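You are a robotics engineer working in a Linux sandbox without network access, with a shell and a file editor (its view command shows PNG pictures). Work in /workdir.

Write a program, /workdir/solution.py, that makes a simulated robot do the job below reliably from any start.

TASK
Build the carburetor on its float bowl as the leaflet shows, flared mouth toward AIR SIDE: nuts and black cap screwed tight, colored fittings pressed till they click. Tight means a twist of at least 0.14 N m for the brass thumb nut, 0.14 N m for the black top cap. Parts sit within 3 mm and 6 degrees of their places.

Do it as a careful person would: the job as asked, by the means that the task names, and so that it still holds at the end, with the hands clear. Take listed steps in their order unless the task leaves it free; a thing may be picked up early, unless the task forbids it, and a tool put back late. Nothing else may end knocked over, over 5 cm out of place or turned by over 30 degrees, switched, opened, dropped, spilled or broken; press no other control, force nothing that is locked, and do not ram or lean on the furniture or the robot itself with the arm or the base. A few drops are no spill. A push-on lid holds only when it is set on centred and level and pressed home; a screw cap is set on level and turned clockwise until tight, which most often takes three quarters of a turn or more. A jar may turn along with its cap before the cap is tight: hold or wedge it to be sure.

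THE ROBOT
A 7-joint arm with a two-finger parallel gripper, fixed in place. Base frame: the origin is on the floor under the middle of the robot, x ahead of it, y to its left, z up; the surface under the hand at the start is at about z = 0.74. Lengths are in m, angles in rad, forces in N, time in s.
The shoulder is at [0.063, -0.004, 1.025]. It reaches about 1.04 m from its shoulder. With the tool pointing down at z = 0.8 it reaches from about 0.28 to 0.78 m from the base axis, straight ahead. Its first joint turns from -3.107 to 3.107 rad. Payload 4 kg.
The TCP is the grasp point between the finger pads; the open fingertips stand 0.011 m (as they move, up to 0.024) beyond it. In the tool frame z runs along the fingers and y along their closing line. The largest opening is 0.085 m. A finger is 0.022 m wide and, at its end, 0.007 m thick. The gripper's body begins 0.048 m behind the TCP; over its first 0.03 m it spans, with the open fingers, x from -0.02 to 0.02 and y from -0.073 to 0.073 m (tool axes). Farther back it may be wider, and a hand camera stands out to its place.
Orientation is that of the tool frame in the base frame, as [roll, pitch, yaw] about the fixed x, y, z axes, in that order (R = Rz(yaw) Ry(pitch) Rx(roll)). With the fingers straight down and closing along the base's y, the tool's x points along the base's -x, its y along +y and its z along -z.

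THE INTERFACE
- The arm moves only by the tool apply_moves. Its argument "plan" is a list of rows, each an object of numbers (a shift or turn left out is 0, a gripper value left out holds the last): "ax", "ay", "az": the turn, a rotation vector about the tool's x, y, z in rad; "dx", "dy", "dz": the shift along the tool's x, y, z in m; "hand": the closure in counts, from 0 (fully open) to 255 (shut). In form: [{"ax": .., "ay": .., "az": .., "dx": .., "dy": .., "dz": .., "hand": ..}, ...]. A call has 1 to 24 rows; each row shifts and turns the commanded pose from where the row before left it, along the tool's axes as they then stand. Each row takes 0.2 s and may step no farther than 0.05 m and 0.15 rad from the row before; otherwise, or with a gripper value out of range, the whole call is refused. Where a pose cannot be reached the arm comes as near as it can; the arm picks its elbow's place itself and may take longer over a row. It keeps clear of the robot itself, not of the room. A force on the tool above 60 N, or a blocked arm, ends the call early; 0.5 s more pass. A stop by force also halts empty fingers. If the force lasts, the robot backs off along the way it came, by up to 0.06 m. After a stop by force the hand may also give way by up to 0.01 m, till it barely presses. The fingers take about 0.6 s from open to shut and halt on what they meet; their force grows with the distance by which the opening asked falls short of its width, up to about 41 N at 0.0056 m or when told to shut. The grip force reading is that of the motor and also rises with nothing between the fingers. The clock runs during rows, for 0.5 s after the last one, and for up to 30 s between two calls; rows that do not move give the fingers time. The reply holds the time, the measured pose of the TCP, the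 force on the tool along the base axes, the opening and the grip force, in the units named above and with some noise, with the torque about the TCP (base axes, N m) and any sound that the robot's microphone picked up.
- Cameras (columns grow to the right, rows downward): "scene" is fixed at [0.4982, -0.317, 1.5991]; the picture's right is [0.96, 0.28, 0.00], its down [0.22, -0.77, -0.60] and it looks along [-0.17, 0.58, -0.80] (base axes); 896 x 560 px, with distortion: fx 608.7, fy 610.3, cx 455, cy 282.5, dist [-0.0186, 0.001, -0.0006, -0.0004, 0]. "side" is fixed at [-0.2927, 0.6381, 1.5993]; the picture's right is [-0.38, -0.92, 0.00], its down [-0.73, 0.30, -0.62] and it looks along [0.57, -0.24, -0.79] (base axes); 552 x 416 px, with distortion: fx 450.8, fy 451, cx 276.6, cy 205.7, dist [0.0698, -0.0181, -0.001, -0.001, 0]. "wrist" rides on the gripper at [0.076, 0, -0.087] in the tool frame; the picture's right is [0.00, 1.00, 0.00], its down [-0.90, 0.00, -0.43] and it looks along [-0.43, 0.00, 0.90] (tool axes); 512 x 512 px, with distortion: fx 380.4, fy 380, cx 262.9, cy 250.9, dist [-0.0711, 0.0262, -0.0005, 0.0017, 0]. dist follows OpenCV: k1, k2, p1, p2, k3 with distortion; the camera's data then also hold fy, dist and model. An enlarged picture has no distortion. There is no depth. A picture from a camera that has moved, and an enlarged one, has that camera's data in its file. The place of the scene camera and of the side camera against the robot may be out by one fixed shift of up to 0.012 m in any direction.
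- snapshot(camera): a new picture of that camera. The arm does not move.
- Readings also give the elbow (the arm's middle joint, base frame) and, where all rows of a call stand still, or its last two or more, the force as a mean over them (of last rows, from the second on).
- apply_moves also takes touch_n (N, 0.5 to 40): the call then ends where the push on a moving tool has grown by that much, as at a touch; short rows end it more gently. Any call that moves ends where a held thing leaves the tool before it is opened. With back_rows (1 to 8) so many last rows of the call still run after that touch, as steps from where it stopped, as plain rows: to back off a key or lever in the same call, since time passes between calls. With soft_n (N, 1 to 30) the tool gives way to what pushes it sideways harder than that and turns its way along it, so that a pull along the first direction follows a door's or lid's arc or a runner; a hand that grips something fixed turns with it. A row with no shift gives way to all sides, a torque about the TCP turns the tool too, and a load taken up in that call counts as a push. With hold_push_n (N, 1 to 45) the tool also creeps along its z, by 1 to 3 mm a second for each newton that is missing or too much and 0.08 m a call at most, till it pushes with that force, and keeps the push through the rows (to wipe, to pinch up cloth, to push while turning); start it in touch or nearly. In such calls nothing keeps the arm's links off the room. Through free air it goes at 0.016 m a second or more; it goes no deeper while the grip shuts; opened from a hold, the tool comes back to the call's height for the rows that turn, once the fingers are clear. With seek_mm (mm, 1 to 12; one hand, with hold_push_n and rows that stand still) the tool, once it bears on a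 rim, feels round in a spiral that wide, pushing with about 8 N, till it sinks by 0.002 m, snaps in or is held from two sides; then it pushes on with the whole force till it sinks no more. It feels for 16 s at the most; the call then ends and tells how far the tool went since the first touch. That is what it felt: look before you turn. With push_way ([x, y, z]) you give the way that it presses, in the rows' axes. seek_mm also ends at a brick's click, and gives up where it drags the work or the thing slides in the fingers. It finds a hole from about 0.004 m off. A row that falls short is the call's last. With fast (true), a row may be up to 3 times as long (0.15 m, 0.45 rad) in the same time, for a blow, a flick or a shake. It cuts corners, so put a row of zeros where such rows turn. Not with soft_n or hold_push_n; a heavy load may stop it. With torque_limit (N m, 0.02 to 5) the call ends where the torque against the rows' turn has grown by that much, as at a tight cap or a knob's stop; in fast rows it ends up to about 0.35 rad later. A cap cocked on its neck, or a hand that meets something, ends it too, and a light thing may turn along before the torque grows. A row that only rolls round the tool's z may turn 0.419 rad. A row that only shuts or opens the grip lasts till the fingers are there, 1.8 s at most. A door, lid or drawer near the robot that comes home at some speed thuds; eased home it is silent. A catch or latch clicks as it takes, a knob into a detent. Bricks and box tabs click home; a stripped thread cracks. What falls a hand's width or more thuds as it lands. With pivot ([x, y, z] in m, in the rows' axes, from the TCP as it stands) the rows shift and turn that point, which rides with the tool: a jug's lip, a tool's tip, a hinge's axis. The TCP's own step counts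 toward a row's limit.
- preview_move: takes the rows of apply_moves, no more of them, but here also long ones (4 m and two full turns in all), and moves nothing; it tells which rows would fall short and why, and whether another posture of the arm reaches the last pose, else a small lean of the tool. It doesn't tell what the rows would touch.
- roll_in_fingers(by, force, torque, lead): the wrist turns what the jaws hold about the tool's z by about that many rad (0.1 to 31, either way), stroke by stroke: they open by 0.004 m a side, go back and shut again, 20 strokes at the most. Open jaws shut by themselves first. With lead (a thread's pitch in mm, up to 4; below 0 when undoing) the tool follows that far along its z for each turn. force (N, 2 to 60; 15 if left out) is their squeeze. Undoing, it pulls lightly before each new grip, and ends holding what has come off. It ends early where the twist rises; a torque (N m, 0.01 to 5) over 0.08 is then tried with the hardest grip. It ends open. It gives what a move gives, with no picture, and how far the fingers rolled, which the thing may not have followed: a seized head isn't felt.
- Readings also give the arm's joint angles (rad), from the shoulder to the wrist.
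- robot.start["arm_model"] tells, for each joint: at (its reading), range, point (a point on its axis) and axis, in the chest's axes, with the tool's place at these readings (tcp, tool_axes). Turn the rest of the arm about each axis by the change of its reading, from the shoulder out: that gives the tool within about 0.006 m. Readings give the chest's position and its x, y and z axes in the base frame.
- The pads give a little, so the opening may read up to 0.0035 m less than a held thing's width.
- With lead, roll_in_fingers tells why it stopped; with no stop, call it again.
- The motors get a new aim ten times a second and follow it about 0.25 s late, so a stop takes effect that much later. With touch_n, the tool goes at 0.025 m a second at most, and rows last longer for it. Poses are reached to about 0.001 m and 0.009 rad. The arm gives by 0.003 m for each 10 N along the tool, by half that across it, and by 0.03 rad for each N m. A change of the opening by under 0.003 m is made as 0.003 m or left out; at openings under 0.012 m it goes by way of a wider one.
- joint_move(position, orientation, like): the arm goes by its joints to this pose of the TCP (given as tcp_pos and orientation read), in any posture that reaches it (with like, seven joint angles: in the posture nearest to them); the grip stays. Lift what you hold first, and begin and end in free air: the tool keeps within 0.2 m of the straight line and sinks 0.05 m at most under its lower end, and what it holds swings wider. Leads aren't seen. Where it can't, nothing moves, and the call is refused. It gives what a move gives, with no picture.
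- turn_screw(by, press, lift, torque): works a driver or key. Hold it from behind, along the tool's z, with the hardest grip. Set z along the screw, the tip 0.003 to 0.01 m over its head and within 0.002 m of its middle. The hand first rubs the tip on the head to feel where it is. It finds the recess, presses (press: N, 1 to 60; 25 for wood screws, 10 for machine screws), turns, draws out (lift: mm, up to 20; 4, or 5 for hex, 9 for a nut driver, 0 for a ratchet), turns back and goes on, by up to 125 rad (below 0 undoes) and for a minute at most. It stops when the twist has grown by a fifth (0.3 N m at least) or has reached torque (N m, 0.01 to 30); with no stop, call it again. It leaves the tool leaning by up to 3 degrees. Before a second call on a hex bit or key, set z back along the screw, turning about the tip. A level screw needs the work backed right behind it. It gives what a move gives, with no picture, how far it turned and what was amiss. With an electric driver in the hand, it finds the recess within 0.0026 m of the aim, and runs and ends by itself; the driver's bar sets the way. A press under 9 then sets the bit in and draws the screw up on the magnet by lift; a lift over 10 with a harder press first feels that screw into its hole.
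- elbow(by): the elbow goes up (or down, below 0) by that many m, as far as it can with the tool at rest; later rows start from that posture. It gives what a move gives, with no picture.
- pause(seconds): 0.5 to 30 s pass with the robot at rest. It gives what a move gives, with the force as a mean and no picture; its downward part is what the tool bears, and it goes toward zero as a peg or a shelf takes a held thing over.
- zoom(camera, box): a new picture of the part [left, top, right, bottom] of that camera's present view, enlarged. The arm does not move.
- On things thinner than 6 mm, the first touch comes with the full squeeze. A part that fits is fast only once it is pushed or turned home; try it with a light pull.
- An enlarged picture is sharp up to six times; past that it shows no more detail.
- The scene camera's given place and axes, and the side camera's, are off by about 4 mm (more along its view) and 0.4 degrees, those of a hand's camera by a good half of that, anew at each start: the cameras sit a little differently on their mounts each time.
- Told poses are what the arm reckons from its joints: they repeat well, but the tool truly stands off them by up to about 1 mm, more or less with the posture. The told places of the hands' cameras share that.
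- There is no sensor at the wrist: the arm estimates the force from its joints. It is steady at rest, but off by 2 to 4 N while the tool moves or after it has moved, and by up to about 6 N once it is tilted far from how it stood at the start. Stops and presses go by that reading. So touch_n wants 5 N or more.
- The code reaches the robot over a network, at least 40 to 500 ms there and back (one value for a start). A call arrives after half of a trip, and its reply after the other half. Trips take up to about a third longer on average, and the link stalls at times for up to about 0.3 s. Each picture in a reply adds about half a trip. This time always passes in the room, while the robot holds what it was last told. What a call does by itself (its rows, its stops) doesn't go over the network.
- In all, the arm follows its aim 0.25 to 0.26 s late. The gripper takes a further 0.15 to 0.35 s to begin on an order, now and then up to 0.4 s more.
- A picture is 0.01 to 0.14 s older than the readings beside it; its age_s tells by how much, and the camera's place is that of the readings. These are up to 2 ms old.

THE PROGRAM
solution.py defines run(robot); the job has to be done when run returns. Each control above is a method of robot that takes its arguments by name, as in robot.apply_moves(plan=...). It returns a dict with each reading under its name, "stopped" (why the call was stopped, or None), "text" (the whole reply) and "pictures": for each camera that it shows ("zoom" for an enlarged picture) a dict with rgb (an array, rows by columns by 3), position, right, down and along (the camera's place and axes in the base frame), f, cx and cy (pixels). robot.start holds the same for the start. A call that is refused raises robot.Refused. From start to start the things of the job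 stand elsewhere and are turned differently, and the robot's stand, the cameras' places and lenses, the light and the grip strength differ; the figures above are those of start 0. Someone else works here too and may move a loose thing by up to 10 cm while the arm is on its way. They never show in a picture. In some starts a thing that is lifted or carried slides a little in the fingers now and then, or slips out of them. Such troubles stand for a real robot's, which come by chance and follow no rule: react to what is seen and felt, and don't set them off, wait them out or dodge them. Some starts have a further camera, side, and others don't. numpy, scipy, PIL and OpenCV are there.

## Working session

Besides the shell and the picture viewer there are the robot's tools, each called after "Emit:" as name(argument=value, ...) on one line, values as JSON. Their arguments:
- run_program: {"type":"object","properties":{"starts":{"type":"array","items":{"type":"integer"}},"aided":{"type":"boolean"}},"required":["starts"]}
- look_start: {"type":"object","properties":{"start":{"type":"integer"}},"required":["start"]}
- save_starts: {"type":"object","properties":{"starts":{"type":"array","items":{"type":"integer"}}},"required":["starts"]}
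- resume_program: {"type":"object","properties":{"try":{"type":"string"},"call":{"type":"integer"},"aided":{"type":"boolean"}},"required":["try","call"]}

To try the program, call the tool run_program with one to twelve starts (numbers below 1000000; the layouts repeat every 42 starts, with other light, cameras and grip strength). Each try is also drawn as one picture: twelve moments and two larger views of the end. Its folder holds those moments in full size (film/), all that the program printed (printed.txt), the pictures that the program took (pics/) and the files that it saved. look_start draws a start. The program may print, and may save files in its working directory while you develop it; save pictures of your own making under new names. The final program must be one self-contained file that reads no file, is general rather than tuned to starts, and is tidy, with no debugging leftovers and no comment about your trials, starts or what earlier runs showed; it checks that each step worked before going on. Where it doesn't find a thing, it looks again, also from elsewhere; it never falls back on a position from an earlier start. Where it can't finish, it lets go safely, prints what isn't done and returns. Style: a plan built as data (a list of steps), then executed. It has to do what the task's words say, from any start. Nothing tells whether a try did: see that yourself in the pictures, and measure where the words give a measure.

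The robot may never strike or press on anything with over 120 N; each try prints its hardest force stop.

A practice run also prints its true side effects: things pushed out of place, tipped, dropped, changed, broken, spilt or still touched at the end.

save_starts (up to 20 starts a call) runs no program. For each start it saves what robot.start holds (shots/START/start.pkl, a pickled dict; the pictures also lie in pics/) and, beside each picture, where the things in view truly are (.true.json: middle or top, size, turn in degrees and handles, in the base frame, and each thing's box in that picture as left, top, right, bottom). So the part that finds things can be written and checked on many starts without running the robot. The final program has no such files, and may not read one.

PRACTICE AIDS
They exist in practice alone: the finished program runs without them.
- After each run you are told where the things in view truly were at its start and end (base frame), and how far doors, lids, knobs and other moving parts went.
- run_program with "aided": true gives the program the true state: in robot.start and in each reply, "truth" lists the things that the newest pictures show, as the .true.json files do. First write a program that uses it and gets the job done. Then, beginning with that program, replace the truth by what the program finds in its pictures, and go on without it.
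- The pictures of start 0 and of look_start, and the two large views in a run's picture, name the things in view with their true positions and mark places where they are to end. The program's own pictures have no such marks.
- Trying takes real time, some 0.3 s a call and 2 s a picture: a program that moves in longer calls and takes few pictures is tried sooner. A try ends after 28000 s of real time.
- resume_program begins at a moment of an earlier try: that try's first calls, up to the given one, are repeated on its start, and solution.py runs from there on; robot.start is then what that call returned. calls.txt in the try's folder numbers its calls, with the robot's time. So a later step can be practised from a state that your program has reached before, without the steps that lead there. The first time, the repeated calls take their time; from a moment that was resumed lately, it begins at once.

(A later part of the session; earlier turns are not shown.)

View /workdir/dev/sheet0.png

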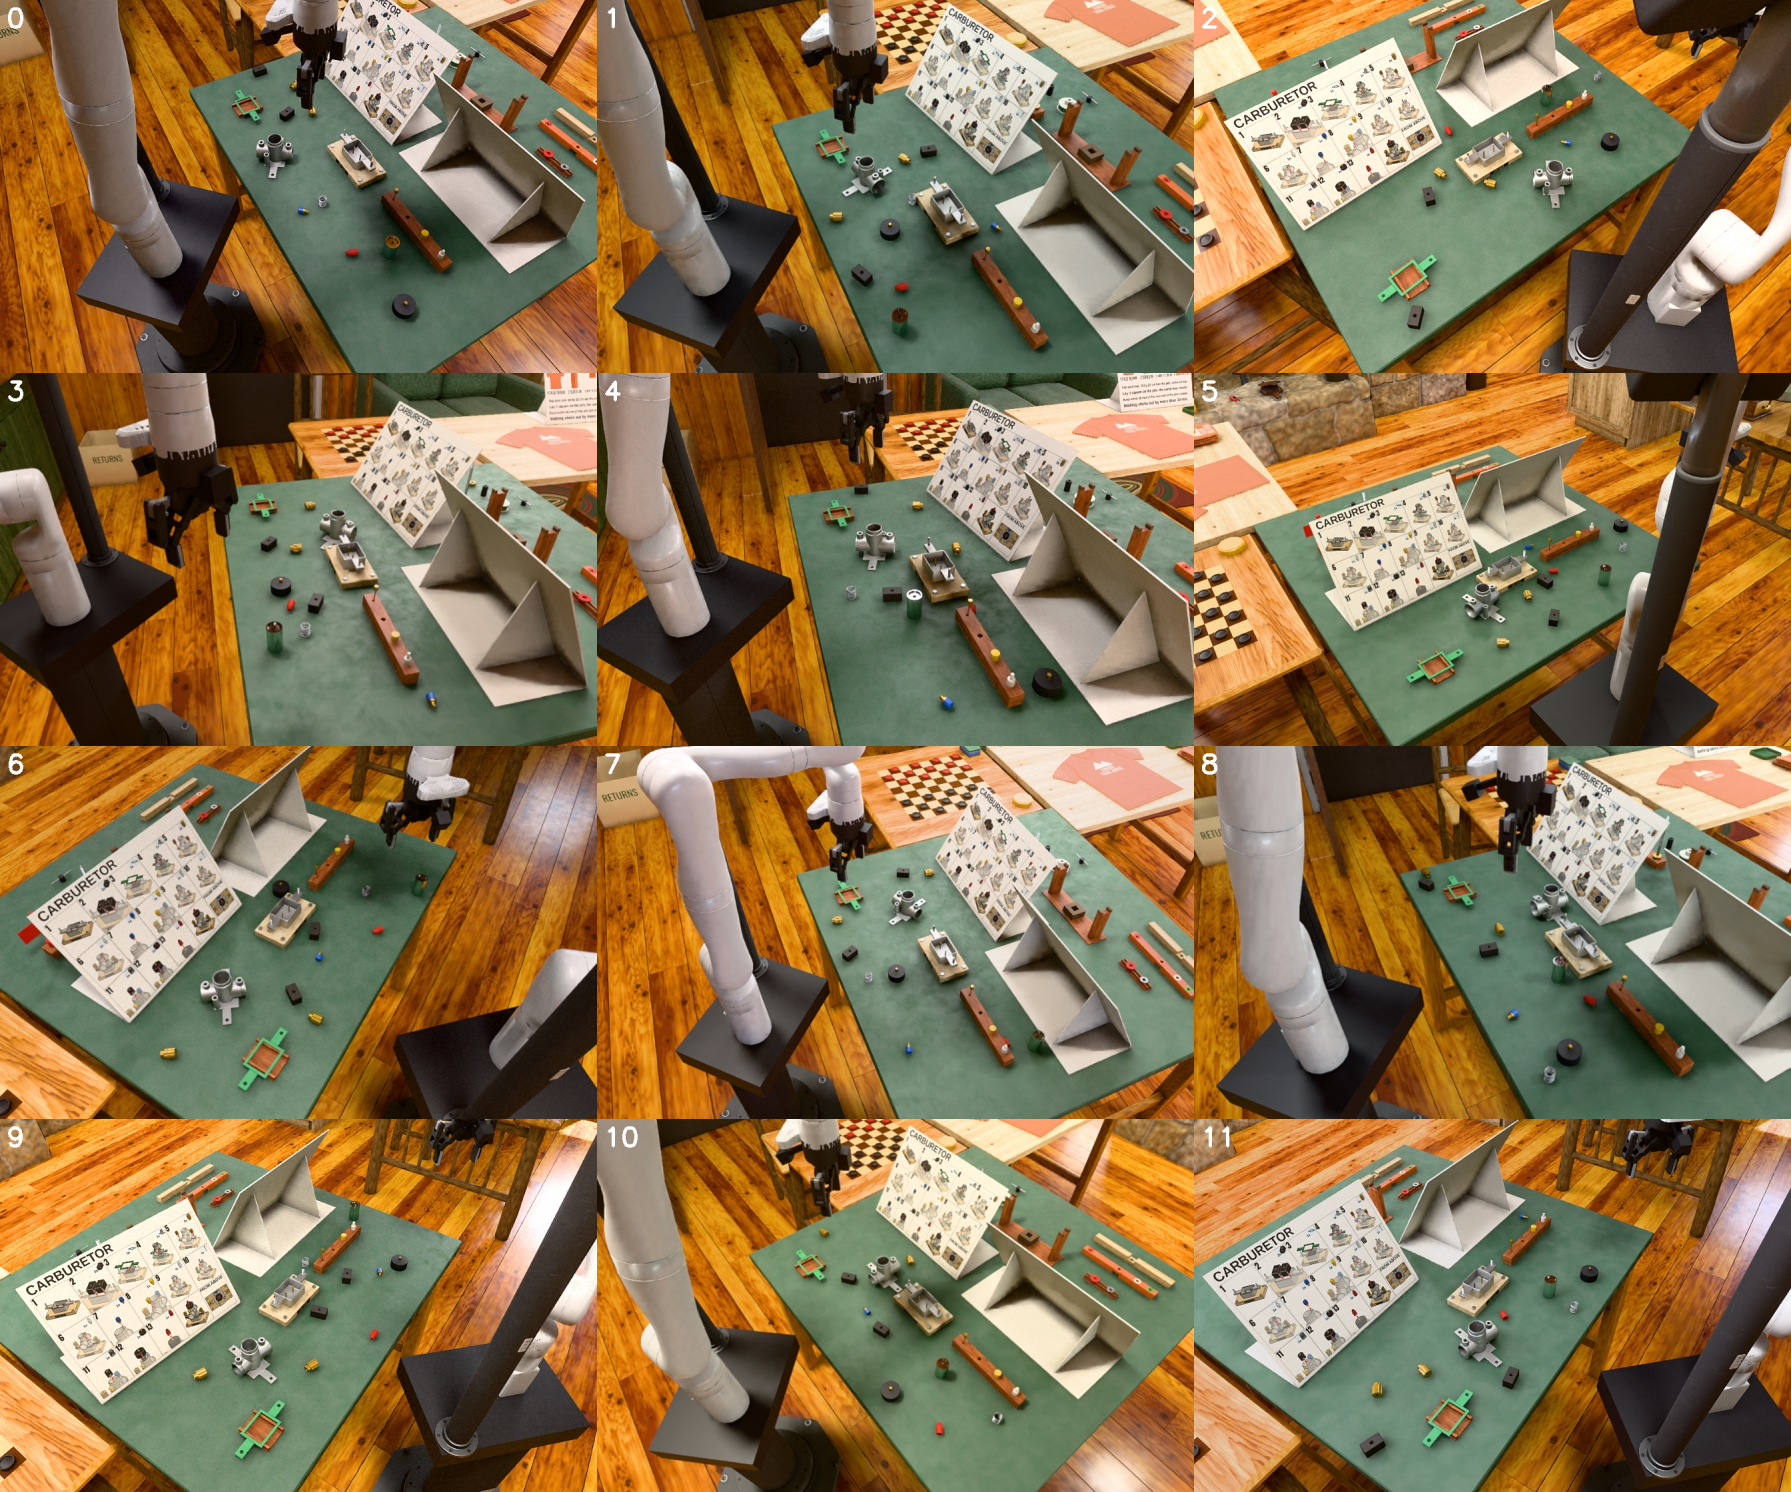

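View /workdir/dev/sheet1.png

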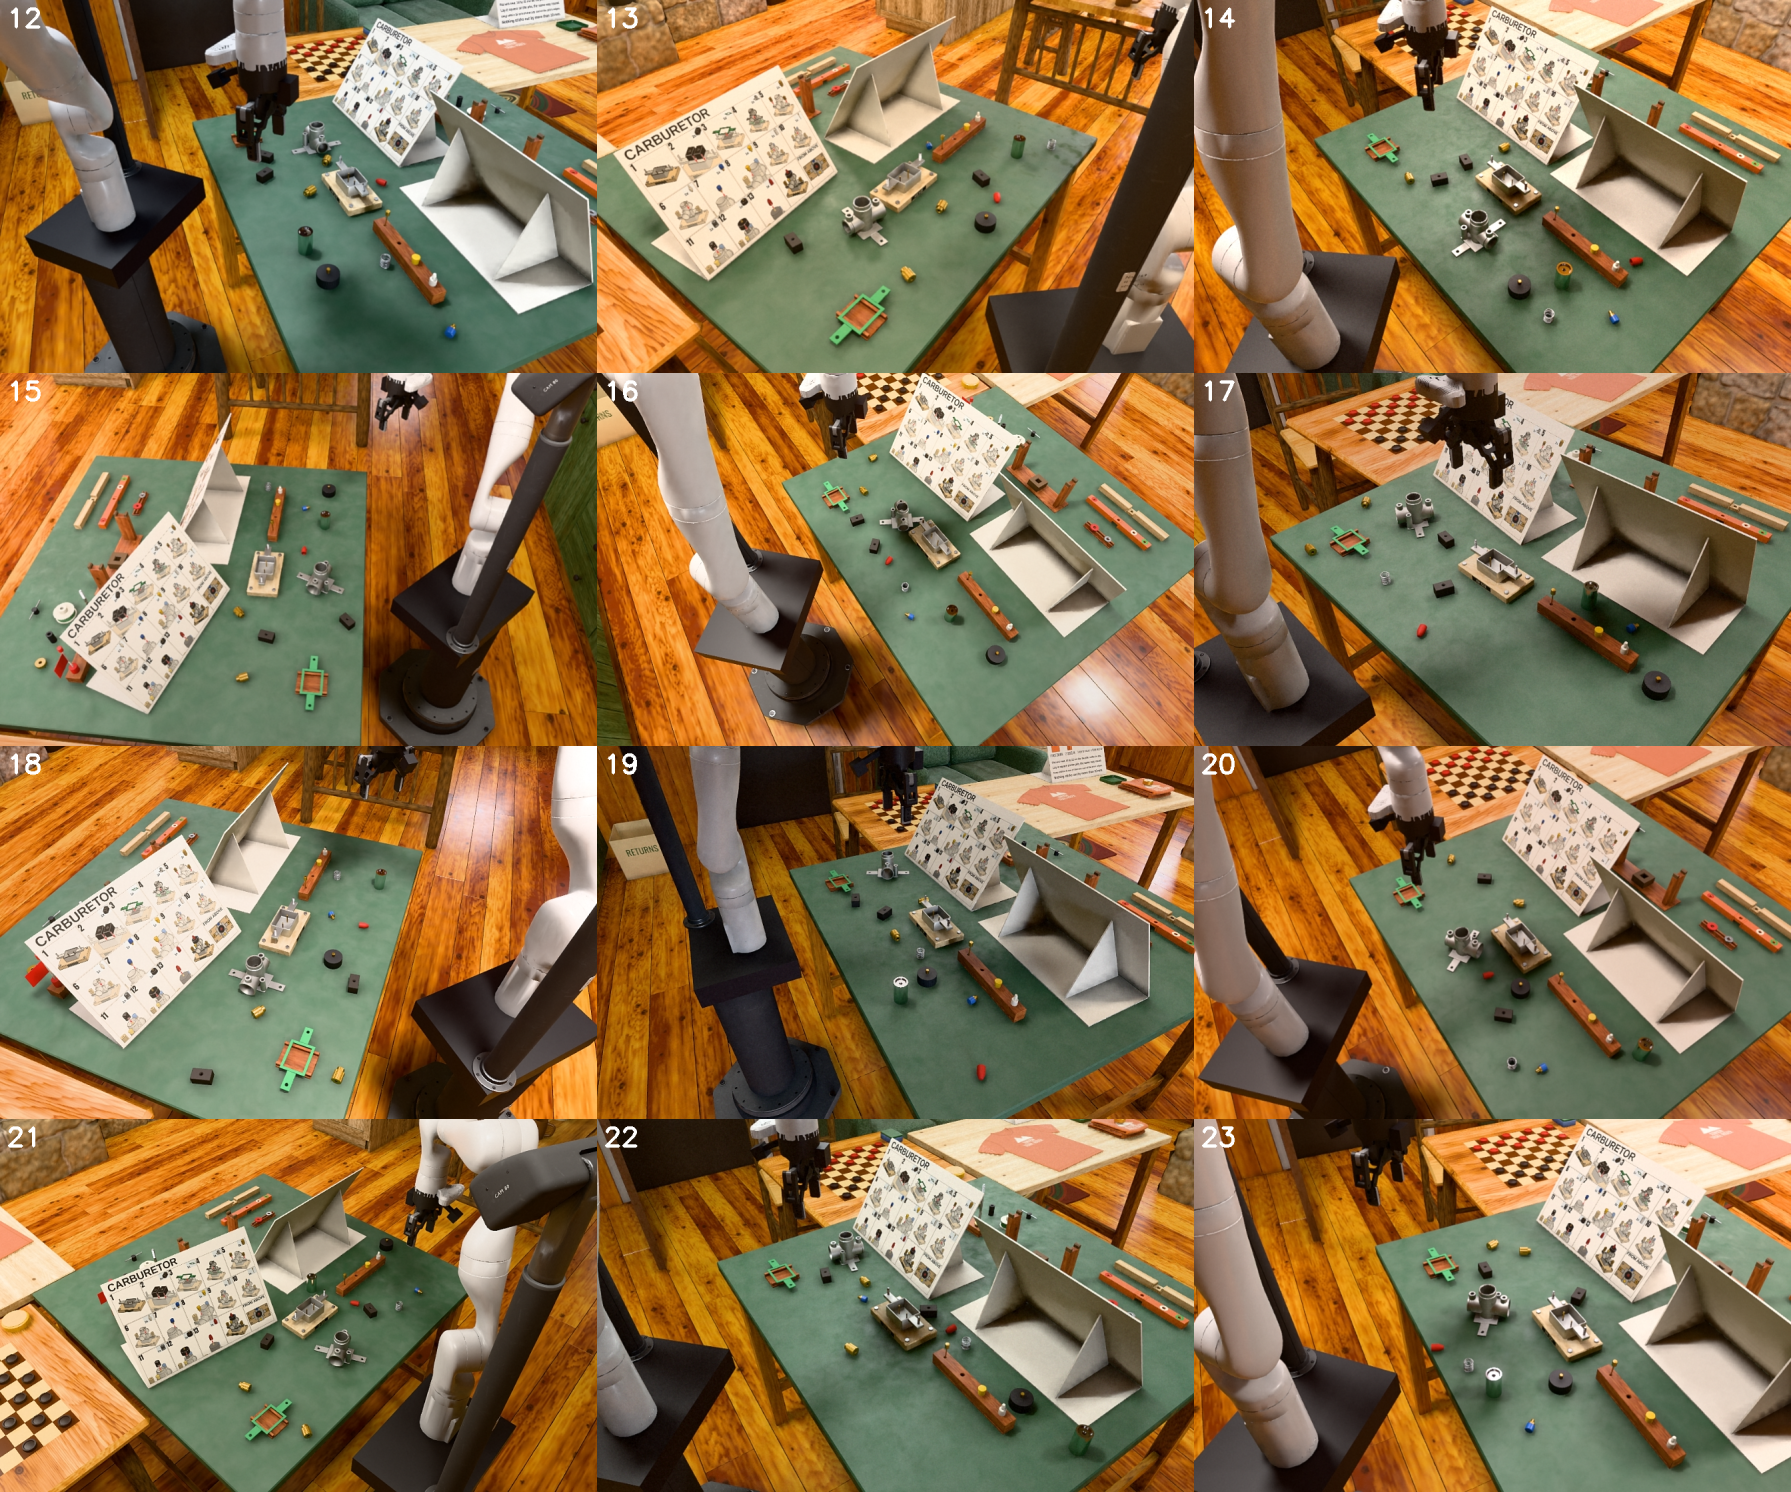

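```bash
cd /workdir; pip list 2>/dev/null | head -40; cat > dev/truth.py <<'EOF'
import json,glob,numpy as np
def truth(s):
    th={}
    for f in glob.glob(f'/workdir/shots/{s}/pics/*.true.json'):
        for t in json.load(open(f))['things']:
            th[(t['name'],tuple(t['centre']))]=t
    return list(th.values())
if __name__=='__main__':
    for s in range(30):
        T=truth(s)
        g={t['name']:t for t in T}
        n=np.array(g['brass jet needle']['centre']); 
        rs={t['name'][-6:]:round(float(np.hypot(*t['centre'][:2])),2) for t in T}
        allr=[np.hypot(*t['centre'][:2]) for t in T]
        P=np.array([t['centre'][:2] for t in T]); D=np.linalg.norm(P[:,None]-P[None],axis=2)+np.eye(len(P))
        i,j=np.unravel_index(D.argmin(),D.shape)
        print(s,'needle',n[:2],g['brass jet needle']['yaw'],'inlet',g['white fuel inlet']['centre'][:2],'gasket',g['green bowl gasket']['centre'][:2],g['green bowl gasket']['yaw'],'body',g['carburetor body']['centre'][:2],g['carburetor body']['yaw'],'r',round(min(allr),2),round(max(allr),2))
EOF
python3 dev/truth.py
```

```text
0 needle [0.553 0.298] -45.0 inlet [0.679, 0.17] gasket [0.071, 0.537] -45.0 body [0.216, 0.371] -81.0 r 0.4 0.71
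1 needle [0.623 0.227] -45.0 inlet [0.75, 0.099] gasket [0.144, 0.462] -43.0 body [0.285, 0.379] 57.0 r 0.35 0.76
2 needle [0.517 0.333] -45.0 inlet [0.643, 0.205] gasket [0.034, 0.576] -40.0 body [0.343, 0.276] -169.0 r 0.44 0.78
3 needle [0.623 0.368] -45.0 inlet [0.749, 0.241] gasket [0.141, 0.608] -45.0 body [0.413, 0.589] 90.0 r 0.52 0.84
4 needle [0.588 0.262] -45.0 inlet [0.714, 0.134] gasket [0.106, 0.502] -45.0 body [0.29, 0.398] 113.0 r 0.4 0.79
5 needle [ 0.551 -0.18 ] -90.0 inlet [0.55, -0.36] gasket [0.38, 0.33] -90.0 body [0.483, 0.119] -169.0 r 0.33 0.71
6 needle [0.659 0.262] -45.0 inlet [0.785, 0.135] gasket [0.176, 0.505] -46.0 body [0.351, 0.564] 174.0 r 0.45 0.8
7 needle [0.553 0.298] -45.0 inlet [0.679, 0.17] gasket [0.072, 0.536] -40.0 body [0.271, 0.549] -113.0 r 0.37 0.79
8 needle [0.588 0.333] -45.0 inlet [0.714, 0.205] gasket [0.106, 0.573] -45.0 body [0.366, 0.58] -43.0 r 0.43 0.74
9 needle [0.517 0.333] -45.0 inlet [0.643, 0.205] gasket [0.035, 0.573] -45.0 body [0.213, 0.572] 38.0 r 0.35 0.76
10 needle [0.623 0.227] -45.0 inlet [0.75, 0.099] gasket [0.141, 0.467] -45.0 body [0.379, 0.453] 138.0 r 0.46 0.76
11 needle [0.588 0.333] -45.0 inlet [0.714, 0.205] gasket [0.106, 0.573] -45.0 body [0.288, 0.481] 34.0 r 0.42 0.82
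12 needle [0.659 0.192] -45.0 inlet [0.785, 0.064] gasket [0.177, 0.431] -45.0 body [0.383, 0.473] -136.0 r 0.42 0.84
13 needle [0.623 0.227] -45.0 inlet [0.75, 0.099] gasket [0.141, 0.467] -45.0 body [0.385, 0.449] 35.0 r 0.39 0.76
14 needle [0.517 0.333] -45.0 inlet [0.643, 0.205] gasket [0.037, 0.57] -46.0 body [0.342, 0.288] -135.0 r 0.45 0.74
15 needle [0.588 0.333] -45.0 inlet [0.714, 0.205] gasket [0.106, 0.573] -45.0 body [0.341, 0.344] -155.0 r 0.42 0.81
16 needle [0.623 0.227] -45.0 inlet [0.75, 0.099] gasket [0.141, 0.467] -45.0 body [0.386, 0.418] -163.0 r 0.44 0.76
17 needle [ 0.551 -0.23 ] -90.0 inlet [0.55, -0.41] gasket [0.38, 0.28] -90.0 body [0.556, 0.241] -120.0 r 0.33 0.74
18 needle [0.623 0.298] -45.0 inlet [0.75, 0.17] gasket [0.141, 0.537] -45.0 body [0.378, 0.546] -135.0 r 0.42 0.77
19 needle [ 0.551 -0.331] -90.0 inlet [0.55, -0.51] gasket [0.383, 0.181] -87.0 body [0.556, 0.178] -26.0 r 0.39 0.75
20 needle [0.659 0.262] -45.0 inlet [0.785, 0.135] gasket [0.177, 0.502] -45.0 body [0.396, 0.332] 76.0 r 0.52 0.87
21 needle [ 0.551 -0.231] -90.0 inlet [0.55, -0.41] gasket [0.38, 0.28] -90.0 body [0.389, -0.013] -156.0 r 0.38 0.78
22 needle [0.659 0.262] -45.0 inlet [0.785, 0.134] gasket [0.177, 0.502] -45.0 body [0.326, 0.631] -58.0 r 0.51 0.94
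23 needle [0.588 0.333] -45.0 inlet [0.714, 0.205] gasket [0.106, 0.573] -45.0 body [0.284, 0.448] 99.0 r 0.37 0.77
24 needle [ 0.551 -0.181] -90.0 inlet [0.55, -0.36] gasket [0.383, 0.336] -89.0 body [0.439, 0.044] -99.0 r 0.35 0.69
25 needle [0.659 0.192] -45.0 inlet [0.785, 0.064] gasket [0.177, 0.431] -45.0 body [0.365, 0.497] 98.0 r 0.43 0.81
26 needle [0.623 0.298] -45.0 inlet [0.75, 0.17] gasket [0.141, 0.537] -45.0 body [0.333, 0.585] -53.0 r 0.44 0.77
27 needle [0.623 0.368] -45.0 inlet [0.75, 0.24] gasket [0.14, 0.612] -48.0 body [0.342, 0.603] -45.0 r 0.55 0.83
28 needle [0.623 0.298] -45.0 inlet [0.75, 0.17] gasket [0.141, 0.537] -45.0 body [0.32, 0.459] -88.0 r 0.41 0.77
29 needle [ 0.651 -0.13 ] -90.0 inlet [0.65, -0.31] gasket [0.48, 0.38] -90.0 body [0.486, 0.16] -168.0 r 0.51 0.86
```

```bash
cd /workdir; cat > solution.py <<'EOF'
import numpy as np, time
def run(robot):
    for box in ([20,160,190,280],[130,125,300,245],[200,95,370,215],[75,250,245,370],[150,200,320,320],[130,300,300,420],[215,190,385,310]):
        t=time.time()
        r=robot.zoom(camera='scene',box=box)
        print(time.time()-t)
    t=time.time()
    r=robot.apply_moves(plan=[dict(dz=0.01)]*2)
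    print(time.time()-t, r['text'], list(r), type(r['pictures']), list(r['pictures']))
    t=time.time()
    r=robot.apply_moves(plan=[dict(dz=0.01)]*2)
    print(time.time()-t, r['text'])
    t=time.time()
    r=robot.snapshot(camera='wrist')
    print(time.time()-t, r['text'], list(r))
    t=time.time()
    r=robot.preview_move(plan=[dict(dx=-0.6)])
    print(time.time()-t, r['text'], list(r))
    t=time.time()
    r=robot.pause(seconds=0.5)
    print(time.time()-t, r['text'], list(r))
    t=time.time()
    r=robot.joint_move(position=[0.5,0,1.0],orientation=[3.1416,0,3.1416])
    print(time.time()-t, r['text'], list(r))
EOF
```

```text
(no output)
```

Emit:
run_program(starts=[13], aided=true)

```text
start 13: the program ran to its end; ended at 12 s after 13 calls; force stops 0; side effects: none; picture: runs/005_start13/film.png
truly, at the start (base frame, m): black float middle [0.509, 0.146, 0.752], turned 115.0 degrees; black float middle [0.34, 0.605, 0.752], turned 121.0 degrees; green bowl gasket middle [0.141, 0.467, 0.755], turned -45.0 degrees; carburetor body middle [0.385, 0.449, 0.779], turned 35.0 degrees; throttle slide middle [0.608, 0.022, 0.769], turned -73.0 degrees; brass jet needle middle [0.623, 0.227, 0.778], turned -45.0 degrees; slide spring middle [0.631, -0.084, 0.752], turned 132.0 degrees; brass thumb nut middle [0.417, 0.266, 0.751], turned 148.0 degrees; brass thumb nut middle [0.227, 0.369, 0.751], turned 28.0 degrees; black top cap middle [0.353, 0.175, 0.758], turned -3.0 degrees; red cable boot middle [0.434, 0.125, 0.748], turned 168.0 degrees; blue choke plunger middle [0.675, 0.254, 0.748], turned -95.0 degrees; yellow vent cap middle [0.707, 0.142, 0.773], turned -45.0 degrees; white fuel inlet middle [0.75, 0.099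, 0.779], turned -45.0 degrees
truly, at the end (base frame, m): black float middle [0.509, 0.146, 0.752], turned 115.0 degrees; black float middle [0.34, 0.605, 0.752], turned 121.0 degrees; green bowl gasket middle [0.141, 0.467, 0.755], turned -45.0 degrees; carburetor body middle [0.385, 0.449, 0.779], turned 35.0 degrees; throttle slide middle [0.608, 0.022, 0.769], turned -73.0 degrees; brass jet needle middle [0.623, 0.227, 0.778], turned -45.0 degrees; slide spring middle [0.631, -0.084, 0.752], turned 132.0 degrees; brass thumb nut middle [0.417, 0.266, 0.751], turned 148.0 degrees; brass thumb nut middle [0.227, 0.369, 0.751], turned 28.0 degrees; black top cap middle [0.353, 0.175, 0.758], turned -3.0 degrees; red cable boot middle [0.434, 0.125, 0.748], turned 168.0 degrees; blue choke plunger middle [0.675, 0.254, 0.748], turned -95.0 degrees; yellow vent cap middle [0.707, 0.142, 0.773], turned -45.0 degrees; white fuel inlet middle [0.75, 0.099, 0.779], turned -45.0 degrees

grasp_force: 0.1
joint angles: [-0.016, 0.471, 0.696, 1.447, -0.304, 1.333, -2.41]
elbow: [0.255, -0.01, 1.3978]
joints allow a turn about the tool's z of: [1.222, -6.283]
chest position: [0.0001, 0.0001, 1.0247]
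chest axes: [[1.0, 0.0, 0.0], [0.0, 1.0, 0.0], [0.0, 0.0, 1.0]] ['stopped', 'text', 'time', 'tcp_pos', 'orientation', 'ft_force', 'torque', 'gripper_width', 'grasp_force', 'joint angles', 'elbow', "joints allow a turn about the tool's z of", 'chest position', 'chest axes', 'truth', 'pictures'] <class 'dict'> []
0.7426044940948486 time: 6.1
tcp_pos: [0.486, -0.2089, 0.9923]
orientation: [-3.142, 0.0, -3.142]
ft_force: [0.3, -1.2, 1.8]
torque: [0.11, 0.03, -0.04]
gripper_width: 0.0852
grasp_force: 0.0
joint angles: [-0.017, 0.487, 0.691, 1.491, -0.318, 1.278, -2.398]
elbow: [0.261, -0.0099, 1.395]
joints allow a turn about the tool's z of: [1.222, -6.283]
chest position: [0.0001, 0.0001, 1.0247]
chest axes: [[1.0, 0.0, 0.0], [0.0, 1.0, 0.0], [0.0, 0.0, 1.0]]
1.2197961807250977 taken ['stopped', 'text', 'taken', 'truth', 'pictures']
0.4896576404571533 would fall short: row 1 (row 1: joint 4 at its end (1 is at the shoulder); short by 0.376 m and 0.0 rad; no clear posture reaches the last pose from here) ['stopped', 'text', 'would fall short', 'truth', 'pictures']
0.7378988265991211 time: 8.3
tcp_pos: [0.486, -0.2088, 0.9925]
orientation: [-3.142, 0.0, -3.142]
ft_force: [0.4, -1.2, 1.5]
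mean force: [0.33, -1.32, 1.66]
torque: [0.1, 0.04, -0.04]
gripper_width: 0.0852
grasp_force: 0.1
joint angles: [-0.017, 0.487, 0.691, 1.491, -0.316, 1.278, -2.398]
elbow: [0.2598, -0.01, 1.3949]
chest position: [0.0001, 0.0001, 1.0247]
chest axes: [[1.0, 0.0, 0.0], [0.0, 1.0, 0.0], [0.0, 0.0, 1.0]] ['stopped', 'text', 'time', 'tcp_pos', 'orientation', 'ft_force', 'mean force', 'torque', 'gripper_width', 'grasp_force', 'joint angles', 'elbow', 'chest position', 'chest axes', 'truth', 'pictures']
1.9624443054199219 time: 11.6
tcp_pos: [0.5004, 0.0002, 0.9995]
orientation: [-3.14, -0.001, -3.142]
ft_force: [0.1, -2.0, 0.0]
torque: [0.33, 0.02, -0.07]
gripper_width: 0.0852
grasp_force: 0.0
joint angles: [0.834, 0.784, 1.581, 1.604, -0.782, 1.555, -2.374]
elbow: [0.2709, 0.215, 1.3181]
chest position: [0.0001, 0.0001, 1.0247]
chest axes: [[1.0, 0.0, 0.0], [0.0, 1.0, 0.0], [0.0, 0.0, 1.0]] ['stopped', 'text', 'time', 'tcp_pos', 'orientation', 'ft_force', 'torque', 'gripper_width', 'grasp_force', 'joint angles', 'elbow', 'chest position', 'chest axes', 'truth', 'pictures']
```

```bash
cd /workdir; head -20 runs/005_start13/printed.txt; cat runs/005_start13/calls.txt; python3 -c "
import cv2,numpy as np
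I=[cv2.imread(f'runs/005_start13/pics/00{i}_zoom.png') for i in range(1,8)]
cv2.imwrite('dev/a.png',np.vstack([np.hstack(I[0:2]),np.hstack(I[2:4])]))
cv2.imwrite('dev/b.png',np.vstack([np.hstack(I[4:6]),np.hstack([I[6],I[6]*0])]))
"
```

```text
1.152083396911621
0.9418928623199463
1.0228581428527832
0.8751435279846191
0.9307529926300049
0.8995318412780762
0.9054050445556641
0.796018123626709 time: 4.9
tcp_pos: [0.486, -0.2089, 1.0119]
orientation: [-3.142, -0.001, -3.142]
ft_force: [1.3, -1.7, 1.7]
torque: [0.19, 0.26, 0.04]
gripper_width: 0.0852
grasp_force: 0.1
joint angles: [-0.016, 0.471, 0.696, 1.447, -0.304, 1.333, -2.41]
elbow: [0.255, -0.01, 1.3978]
joints allow a turn about the tool's z of: [1.222, -6.283]
chest position: [0.0001, 0.0001, 1.0247]
chest axes: [[1.0, 0.0, 0.0], [0.0, 1.0, 0.0], [0.0, 0.0, 1.0]] ['stopped', 'text', 'time', 'tcp_pos', 'orientation', 'ft_force', 'torque', 'gripper_width', 'grasp_force', 'joint angles', 'elbow', "joints allow a turn about the tool's z of", 'chest position', 'chest axes', 'truth', 'pictures'] <class 'dict'> []
0.7426044940948486 time: 6.1
1 0.2 s zoom
2 0.7 s zoom
3 1.3 s zoom
4 1.8 s zoom
5 2.4 s zoom
6 2.9 s zoom
7 3.4 s zoom
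8 4.9 s apply_moves
9 6.1 s apply_moves
10 6.5 s snapshot
11 7.0 s preview_move
12 8.3 s pause
13 11.6 s joint_move
```

View /workdir/dev/a.png

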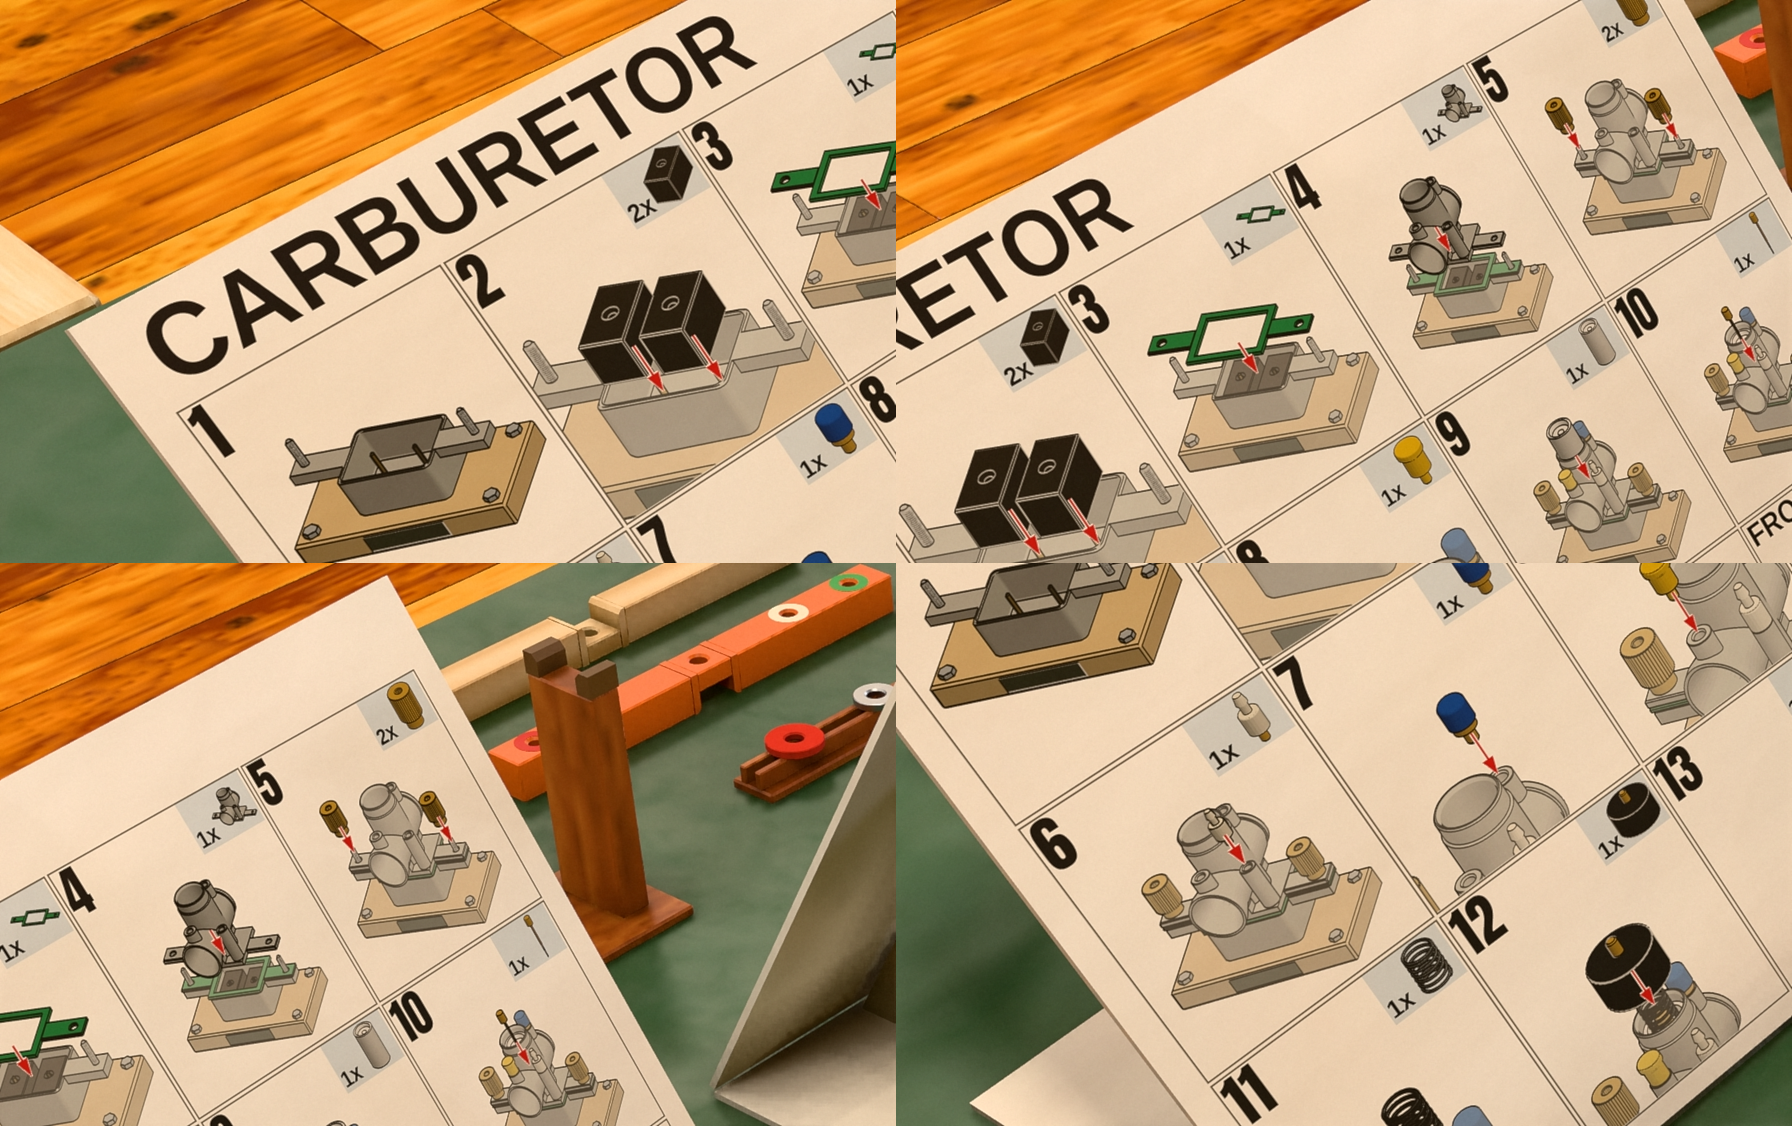

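View /workdir/dev/b.png

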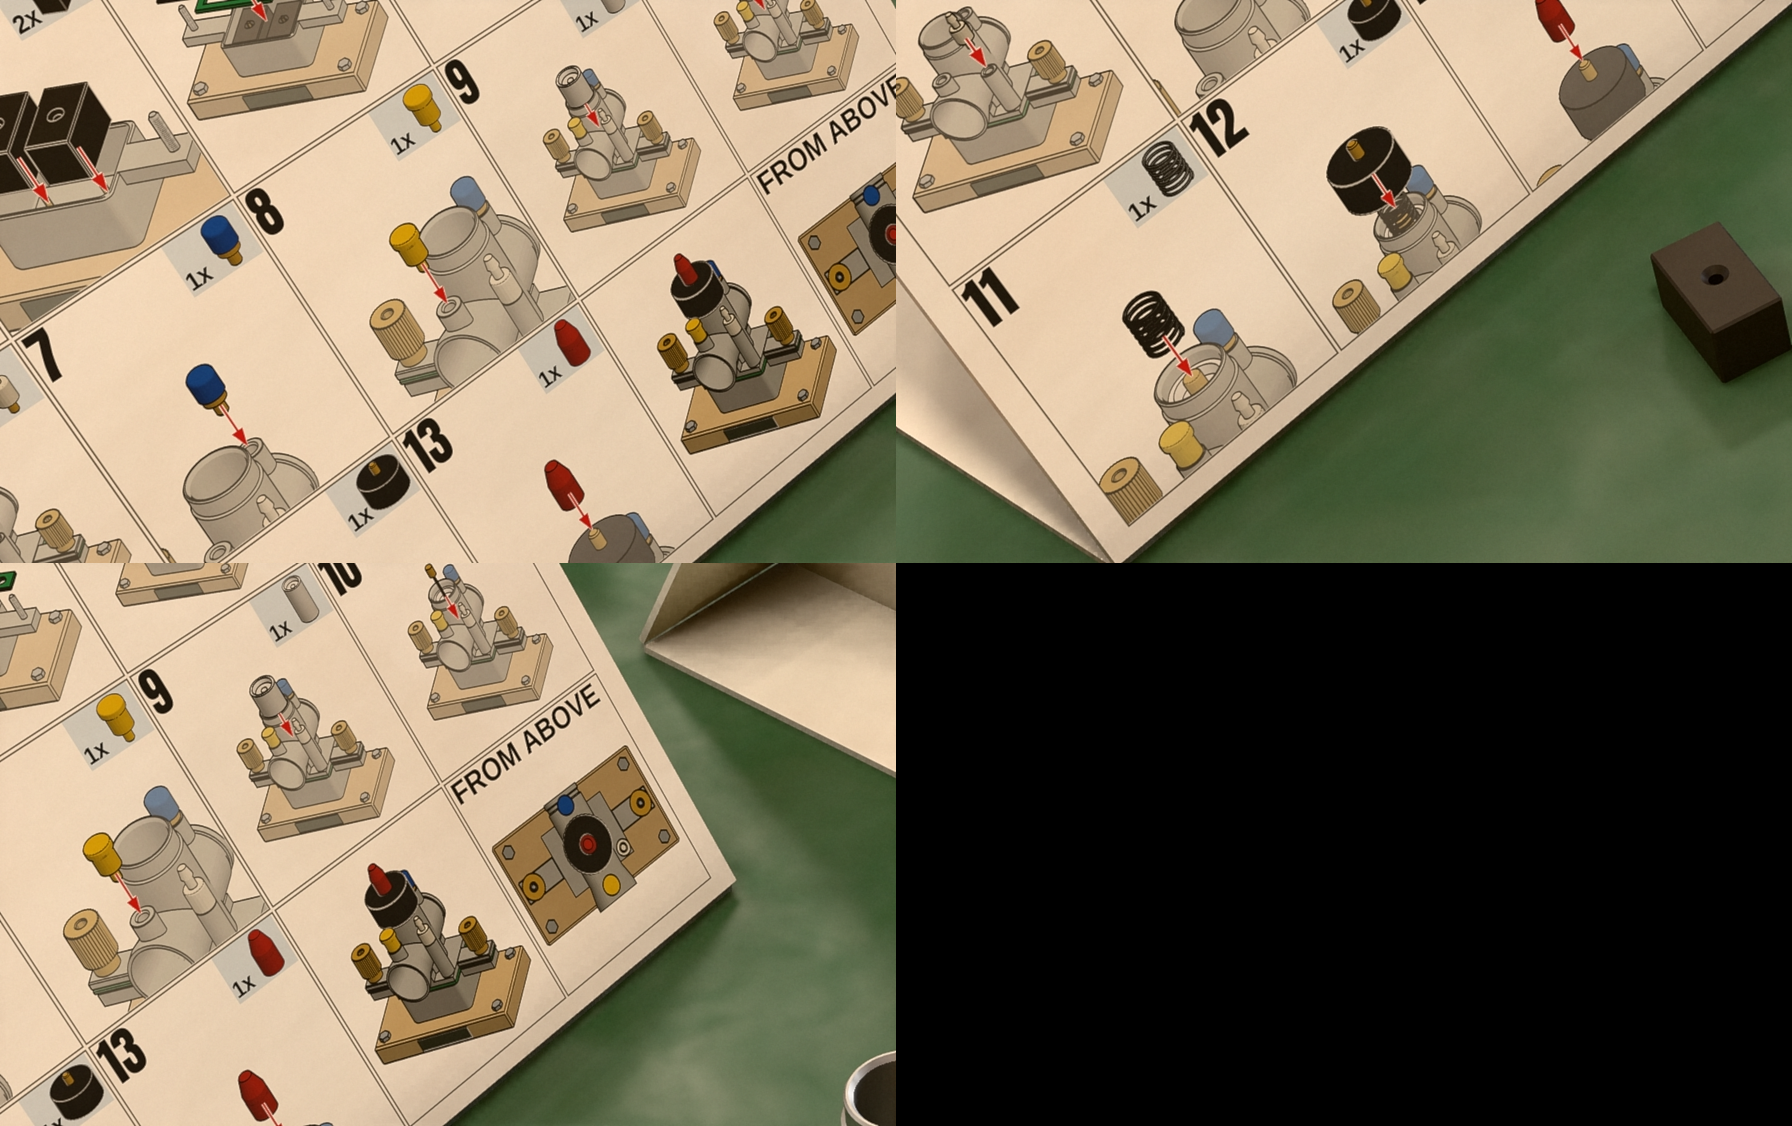

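```bash
cd /workdir; mkdir -p dev/exp; cat > dev/base0.py <<'EOF'
import numpy as np, time, cv2, pickle
from scipy.spatial.transform import Rotation as Rot
def unit(v):
    v=np.asarray(v,float); return v/np.linalg.norm(v)
def rv(v): return Rot.from_rotvec(v).as_matrix()
def Rz(a): return rv([0,0,a])
DOWN=np.diag([-1.,1,-1])
def tool(head,tilt=0.0):
    "camera behind, looking toward heading; tilt>0 points the fingers toward the heading"
    return Rz(head)@rv([0,-tilt,0])@DOWN
class Arm:
    def __init__(s,robot):
        s.robot=robot; s.note(robot.start); s.hand=0
        c=robot.start['pictures'].get('wrist')
        s.cam_p=np.array([0.076,0,-0.087]); s.cam_R=np.array([[0,1,0],[-0.9024,0,-0.4309],[-0.4309,0,0.9024]]).T
    def note(s,r):
        s.r=r; s.p=np.array(r['tcp_pos'],float); s.R=Rot.from_euler('xyz',r['orientation']).as_matrix(); s.q=np.array(r['joint angles']); return r
    def rows(s,p,R,step=0.04,turn=0.14):
        w=Rot.from_matrix(s.R.T@R).as_rotvec(); d=np.asarray(p)-s.p
        n=max(1,int(np.ceil(max(np.linalg.norm(d)/step,np.linalg.norm(w)/turn))))
        out=[];Rk=s.R
        for k in range(n):
            e=Rk.T@d/n
            out.append(dict(dx=e[0],dy=e[1],dz=e[2],ax=w[0]/n,ay=w[1]/n,az=w[2]/n)); Rk=Rk@rv(w/n)
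        return [{k:float(v) for k,v in r.items()} for r in out]
    def go(s,p,R=None,step=0.04,turn=0.14,**kw):
        R=s.R if R is None else R
        rows=s.rows(p,R,step,turn)
        for i in range(0,len(rows),24):
            r=s.note(s.robot.apply_moves(plan=rows[i:i+24],**kw))
            if r['stopped']: print('STOP',r['stopped']); break
        return r
    def settle(s,p,R,n=2):
        for i in range(n):
            if np.linalg.norm(s.p-p)<0.0002 and Rot.from_matrix(s.R.T@R).magnitude()<0.002: break
            s.go(p,R)
    def jump(s,p,R,like=None):
        kw={} if like is None else dict(like=[float(x) for x in like])
        return s.note(s.robot.joint_move(position=[float(x) for x in p],orientation=[float(x) for x in Rot.from_matrix(R).as_euler('xyz')],**kw))
    def grip(s,h):
        s.hand=h
        return s.note(s.robot.apply_moves(plan=[dict(hand=int(h))]))
    def view_pose(s,x,R,d):
        return np.asarray(x)-R@s.cam_R[:,2]*d-R@s.cam_p
    def zoom_at(s,x,half):
        c=s.cam_R.T@(s.R.T@(np.asarray(x)-s.p)-s.cam_p)
        u=380.4*c[0]/c[2]+262.9; v=380*c[1]/c[2]+250.9; h=max(380*half/c[2],20)
        return s.robot.zoom(camera='wrist',box=[int(max(u-h,0)),int(max(v-h,0)),int(min(u+h,512)),int(min(v+h,512))])
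    def say(s,tag=''):
        r=s.r
        print(tag,'t',r['time'],'p',r['tcp_pos'],'o',r['orientation'],'F',r['ft_force'],'T',r['torque'],'w',r['gripper_width'],r['grasp_force'],'stop',r['stopped'],{k:v for k,v in r.items() if k not in('time','tcp_pos','orientation','ft_force','torque','gripper_width','grasp_force','stopped','text','truth','pictures','joint angles','elbow','chest position','chest axes',"joints allow a turn about the tool's z of")})
EOF
cat > dev/exp/model1.py <<'EOF'
def run(robot):
    a=Arm(robot)
    T={}
    for t in robot.start['truth']: T.setdefault(t['name'],t)
    items=[('bowl',[0.496,0.354,0.78],0.1)]+[(n,t['centre'],max(t['size'])*0.65) for n,t in T.items()]
    k=0; log=[]
    for n,c,h in items:
        az=np.arctan2(c[1],c[0])
        views=[(az,-0.445),(az,0.5),(az+1.0,0.3),(az-1.0,0.3)] if n in('bowl','carburetor body') else [(az,-0.445 if np.hypot(*c[:2])<0.55 else 0),(az,0.55)]
        for hd,tl in views:
            R=tool(hd,tl); d=0.27 if h>0.05 else 0.22
            p=a.view_pose(c,R,d)
            if p[2]<0.85: p=a.view_pose(c,R,d+0.05)
            a.go(a.p+[0,0,max(0,0.93-a.p[2])]); a.go([p[0],p[1],max(p[2],0.93)],R); a.go(p,R)
            r=a.zoom_at(c,h); k+=1
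            print(k,n,round(hd,2),tl,a.p-p,r['pictures']['zoom']['rgb'].shape,r['pictures']['zoom']['f'],r['text'])
            log.append((k,n,a.p.copy(),a.R.copy(),a.q.copy()))
    pickle.dump(log,open('log.pkl','wb'))
EOF
cat dev/base0.py dev/exp/model1.py > solution.py
```

```text
(no output)
```

Emit:
run_program(starts=[1], aided=true)

```text
start 1: the program ran to its end; ended at 136 s after 120 calls; force stops 0; side effects: none; picture: runs/006_start1/film.png
truly, at the start (base frame, m): black float middle [0.403, 0.534, 0.752], turned 122.0 degrees; black float middle [0.379, 0.111, 0.752], turned -113.0 degrees; green bowl gasket middle [0.144, 0.462, 0.755], turned -43.0 degrees; carburetor body middle [0.285, 0.379, 0.779], turned 57.0 degrees; throttle slide middle [0.495, 0.029, 0.769], turned 47.0 degrees; brass jet needle middle [0.623, 0.227, 0.778], turned -45.0 degrees; slide spring middle [0.415, 0.354, 0.752], turned -129.0 degrees; brass thumb nut middle [0.258, 0.241, 0.751], turned -161.0 degrees; brass thumb nut middle [0.352, 0.484, 0.751], turned -21.0 degrees; black top cap middle [0.395, 0.246, 0.758], turned -68.0 degrees; red cable boot middle [0.468, 0.114, 0.748], turned -150.0 degrees; blue choke plunger middle [0.633, 0.34, 0.748], turned 76.0 degrees; yellow vent cap middle [0.707, 0.142, 0.773], turned -45.0 degrees; white fuel inlet middle [0.75, 0.099, 0.779], turned -45.0 degrees
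truly, at the end (base frame, m): black float middle [0.403, 0.534, 0.752], turned 122.0 degrees; black float middle [0.379, 0.111, 0.752], turned -113.0 degrees; green bowl gasket middle [0.144, 0.462, 0.755], turned -43.0 degrees; carburetor body middle [0.285, 0.379, 0.779], turned 57.0 degrees; throttle slide middle [0.495, 0.029, 0.769], turned 47.0 degrees; brass jet needle middle [0.623, 0.227, 0.778], turned -45.0 degrees; slide spring middle [0.415, 0.354, 0.752], turned -129.0 degrees; brass thumb nut middle [0.258, 0.241, 0.751], turned -161.0 degrees; brass thumb nut middle [0.352, 0.484, 0.751], turned -21.0 degrees; black top cap middle [0.395, 0.246, 0.758], turned -68.0 degrees; red cable boot middle [0.468, 0.114, 0.748], turned -150.0 degrees; blue choke plunger middle [0.633, 0.34, 0.748], turned 76.0 degrees; yellow vent cap middle [0.707, 0.142, 0.773], turned -45.0 degrees; white fuel inlet middle [0.75, 0.099, 0.779], turned -45.0 degrees; tip-up leaflet middle [0.832, 0.33, 0.873], turned 135.0 degrees
 694.2 1.82 times; it has an f, cx and cy of its own
13 throttle slide 0.06 -0.445 [-0.0001877   0.00078456 -0.00115811] (512, 512, 3) 1477.7 3.88 times; it has an f, cx and cy of its own
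14 throttle slide 0.06 0.55 [0.0010928  0.00084665 0.02464512] (512, 512, 3) 1571.8 4.13 times; it has an f, cx and cy of its own
15 brass jet needle 0.35 0 [ 0.00076209 -0.00046453  0.001172  ] (512, 512, 3) 1307.3 3.44 times; it has an f, cx and cy of its own
16 brass jet needle 0.35 0.55 [2.29086131e-04 6.43342780e-04 4.51196332e-05] (512, 512, 3) 1306.5 3.43 times; it has an f, cx and cy of its own
17 slide spring 0.71 -0.445 [ 0.00088391 -0.00094481 -0.00015811] (512, 512, 3) 3602.8 9.47 times; it has an f, cx and cy of its own
18 slide spring 0.71 0.55 [ 0.00016006  0.0009575  -0.00015949] (512, 512, 3) 4418.4 11.62 times; it has an f, cx and cy of its own
19 brass thumb nut 0.75 -0.445 [-3.83789941e-04 -8.91216112e-05  1.41890476e-04] (512, 512, 3) 2899.9 7.62 times; it has an f, cx and cy of its own
20 brass thumb nut 0.75 0.55 [0.02376789 0.02166923 0.06724051] (512, 512, 3) 3876.6 10.19 times; it has an f, cx and cy of its own
21 black top cap 0.56 -0.445 [4.51228664e-04 4.90385446e-04 4.18904758e-05] (512, 512, 3) 1795.6 4.72 times; it has an f, cx and cy of its own
22 black top cap 0.56 0.55 [0.00549601 0.00366637 0.05834051] (512, 512, 3) 2447.7 6.43 times; it has an f, cx and cy of its own
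23 red cable boot 0.24 -0.445 [-0.00055897 -0.00024642 -0.00045811] (512, 512, 3) 3188.2 8.38 times; it has an f, cx and cy of its own
24 red cable boot 0.24 0.55 [0.00516807 0.00081786 0.06784051] (512, 512, 3) 4383.8 11.52 times; it has an f, cx and cy of its own
25 blue choke plunger 0.49 0 [ 0.00056033 -0.00080504  0.001072  ] (512, 512, 3) 3295.9 8.66 times; it has an f, cx and cy of its own
26 blue choke plunger 0.49 0.55 [-0.00076937  0.00151803 -0.00025949] (512, 512, 3) 4051.5 10.65 times; it has an f, cx and cy of its own
27 yellow vent cap 0.2 0 [ 0.00082994 -0.00089837  0.000572  ] (512, 512, 3) 3469.1 9.12 times; it has an f, cx and cy of its own
28 yellow vent cap 0.2 0.55 [-0.00023514  0.00033481 -0.00035488] (512, 512, 3) 3411.1 8.97 times; it has an f, cx and cy of its own
29 white fuel inlet 0.13 0 [ 3.36341338e-04 -3.40002943e-04  7.20000000e-05] (512, 512, 3) 2398.0 6.30 times; it has an f, cx and cy of its own
30 white fuel inlet 0.13 0.55 [8.08814473e-05 1.25876351e-04 1.04511963e-03] (512, 512, 3) 2400.6 6.31 times; it has an f, cx and cy of its own
```

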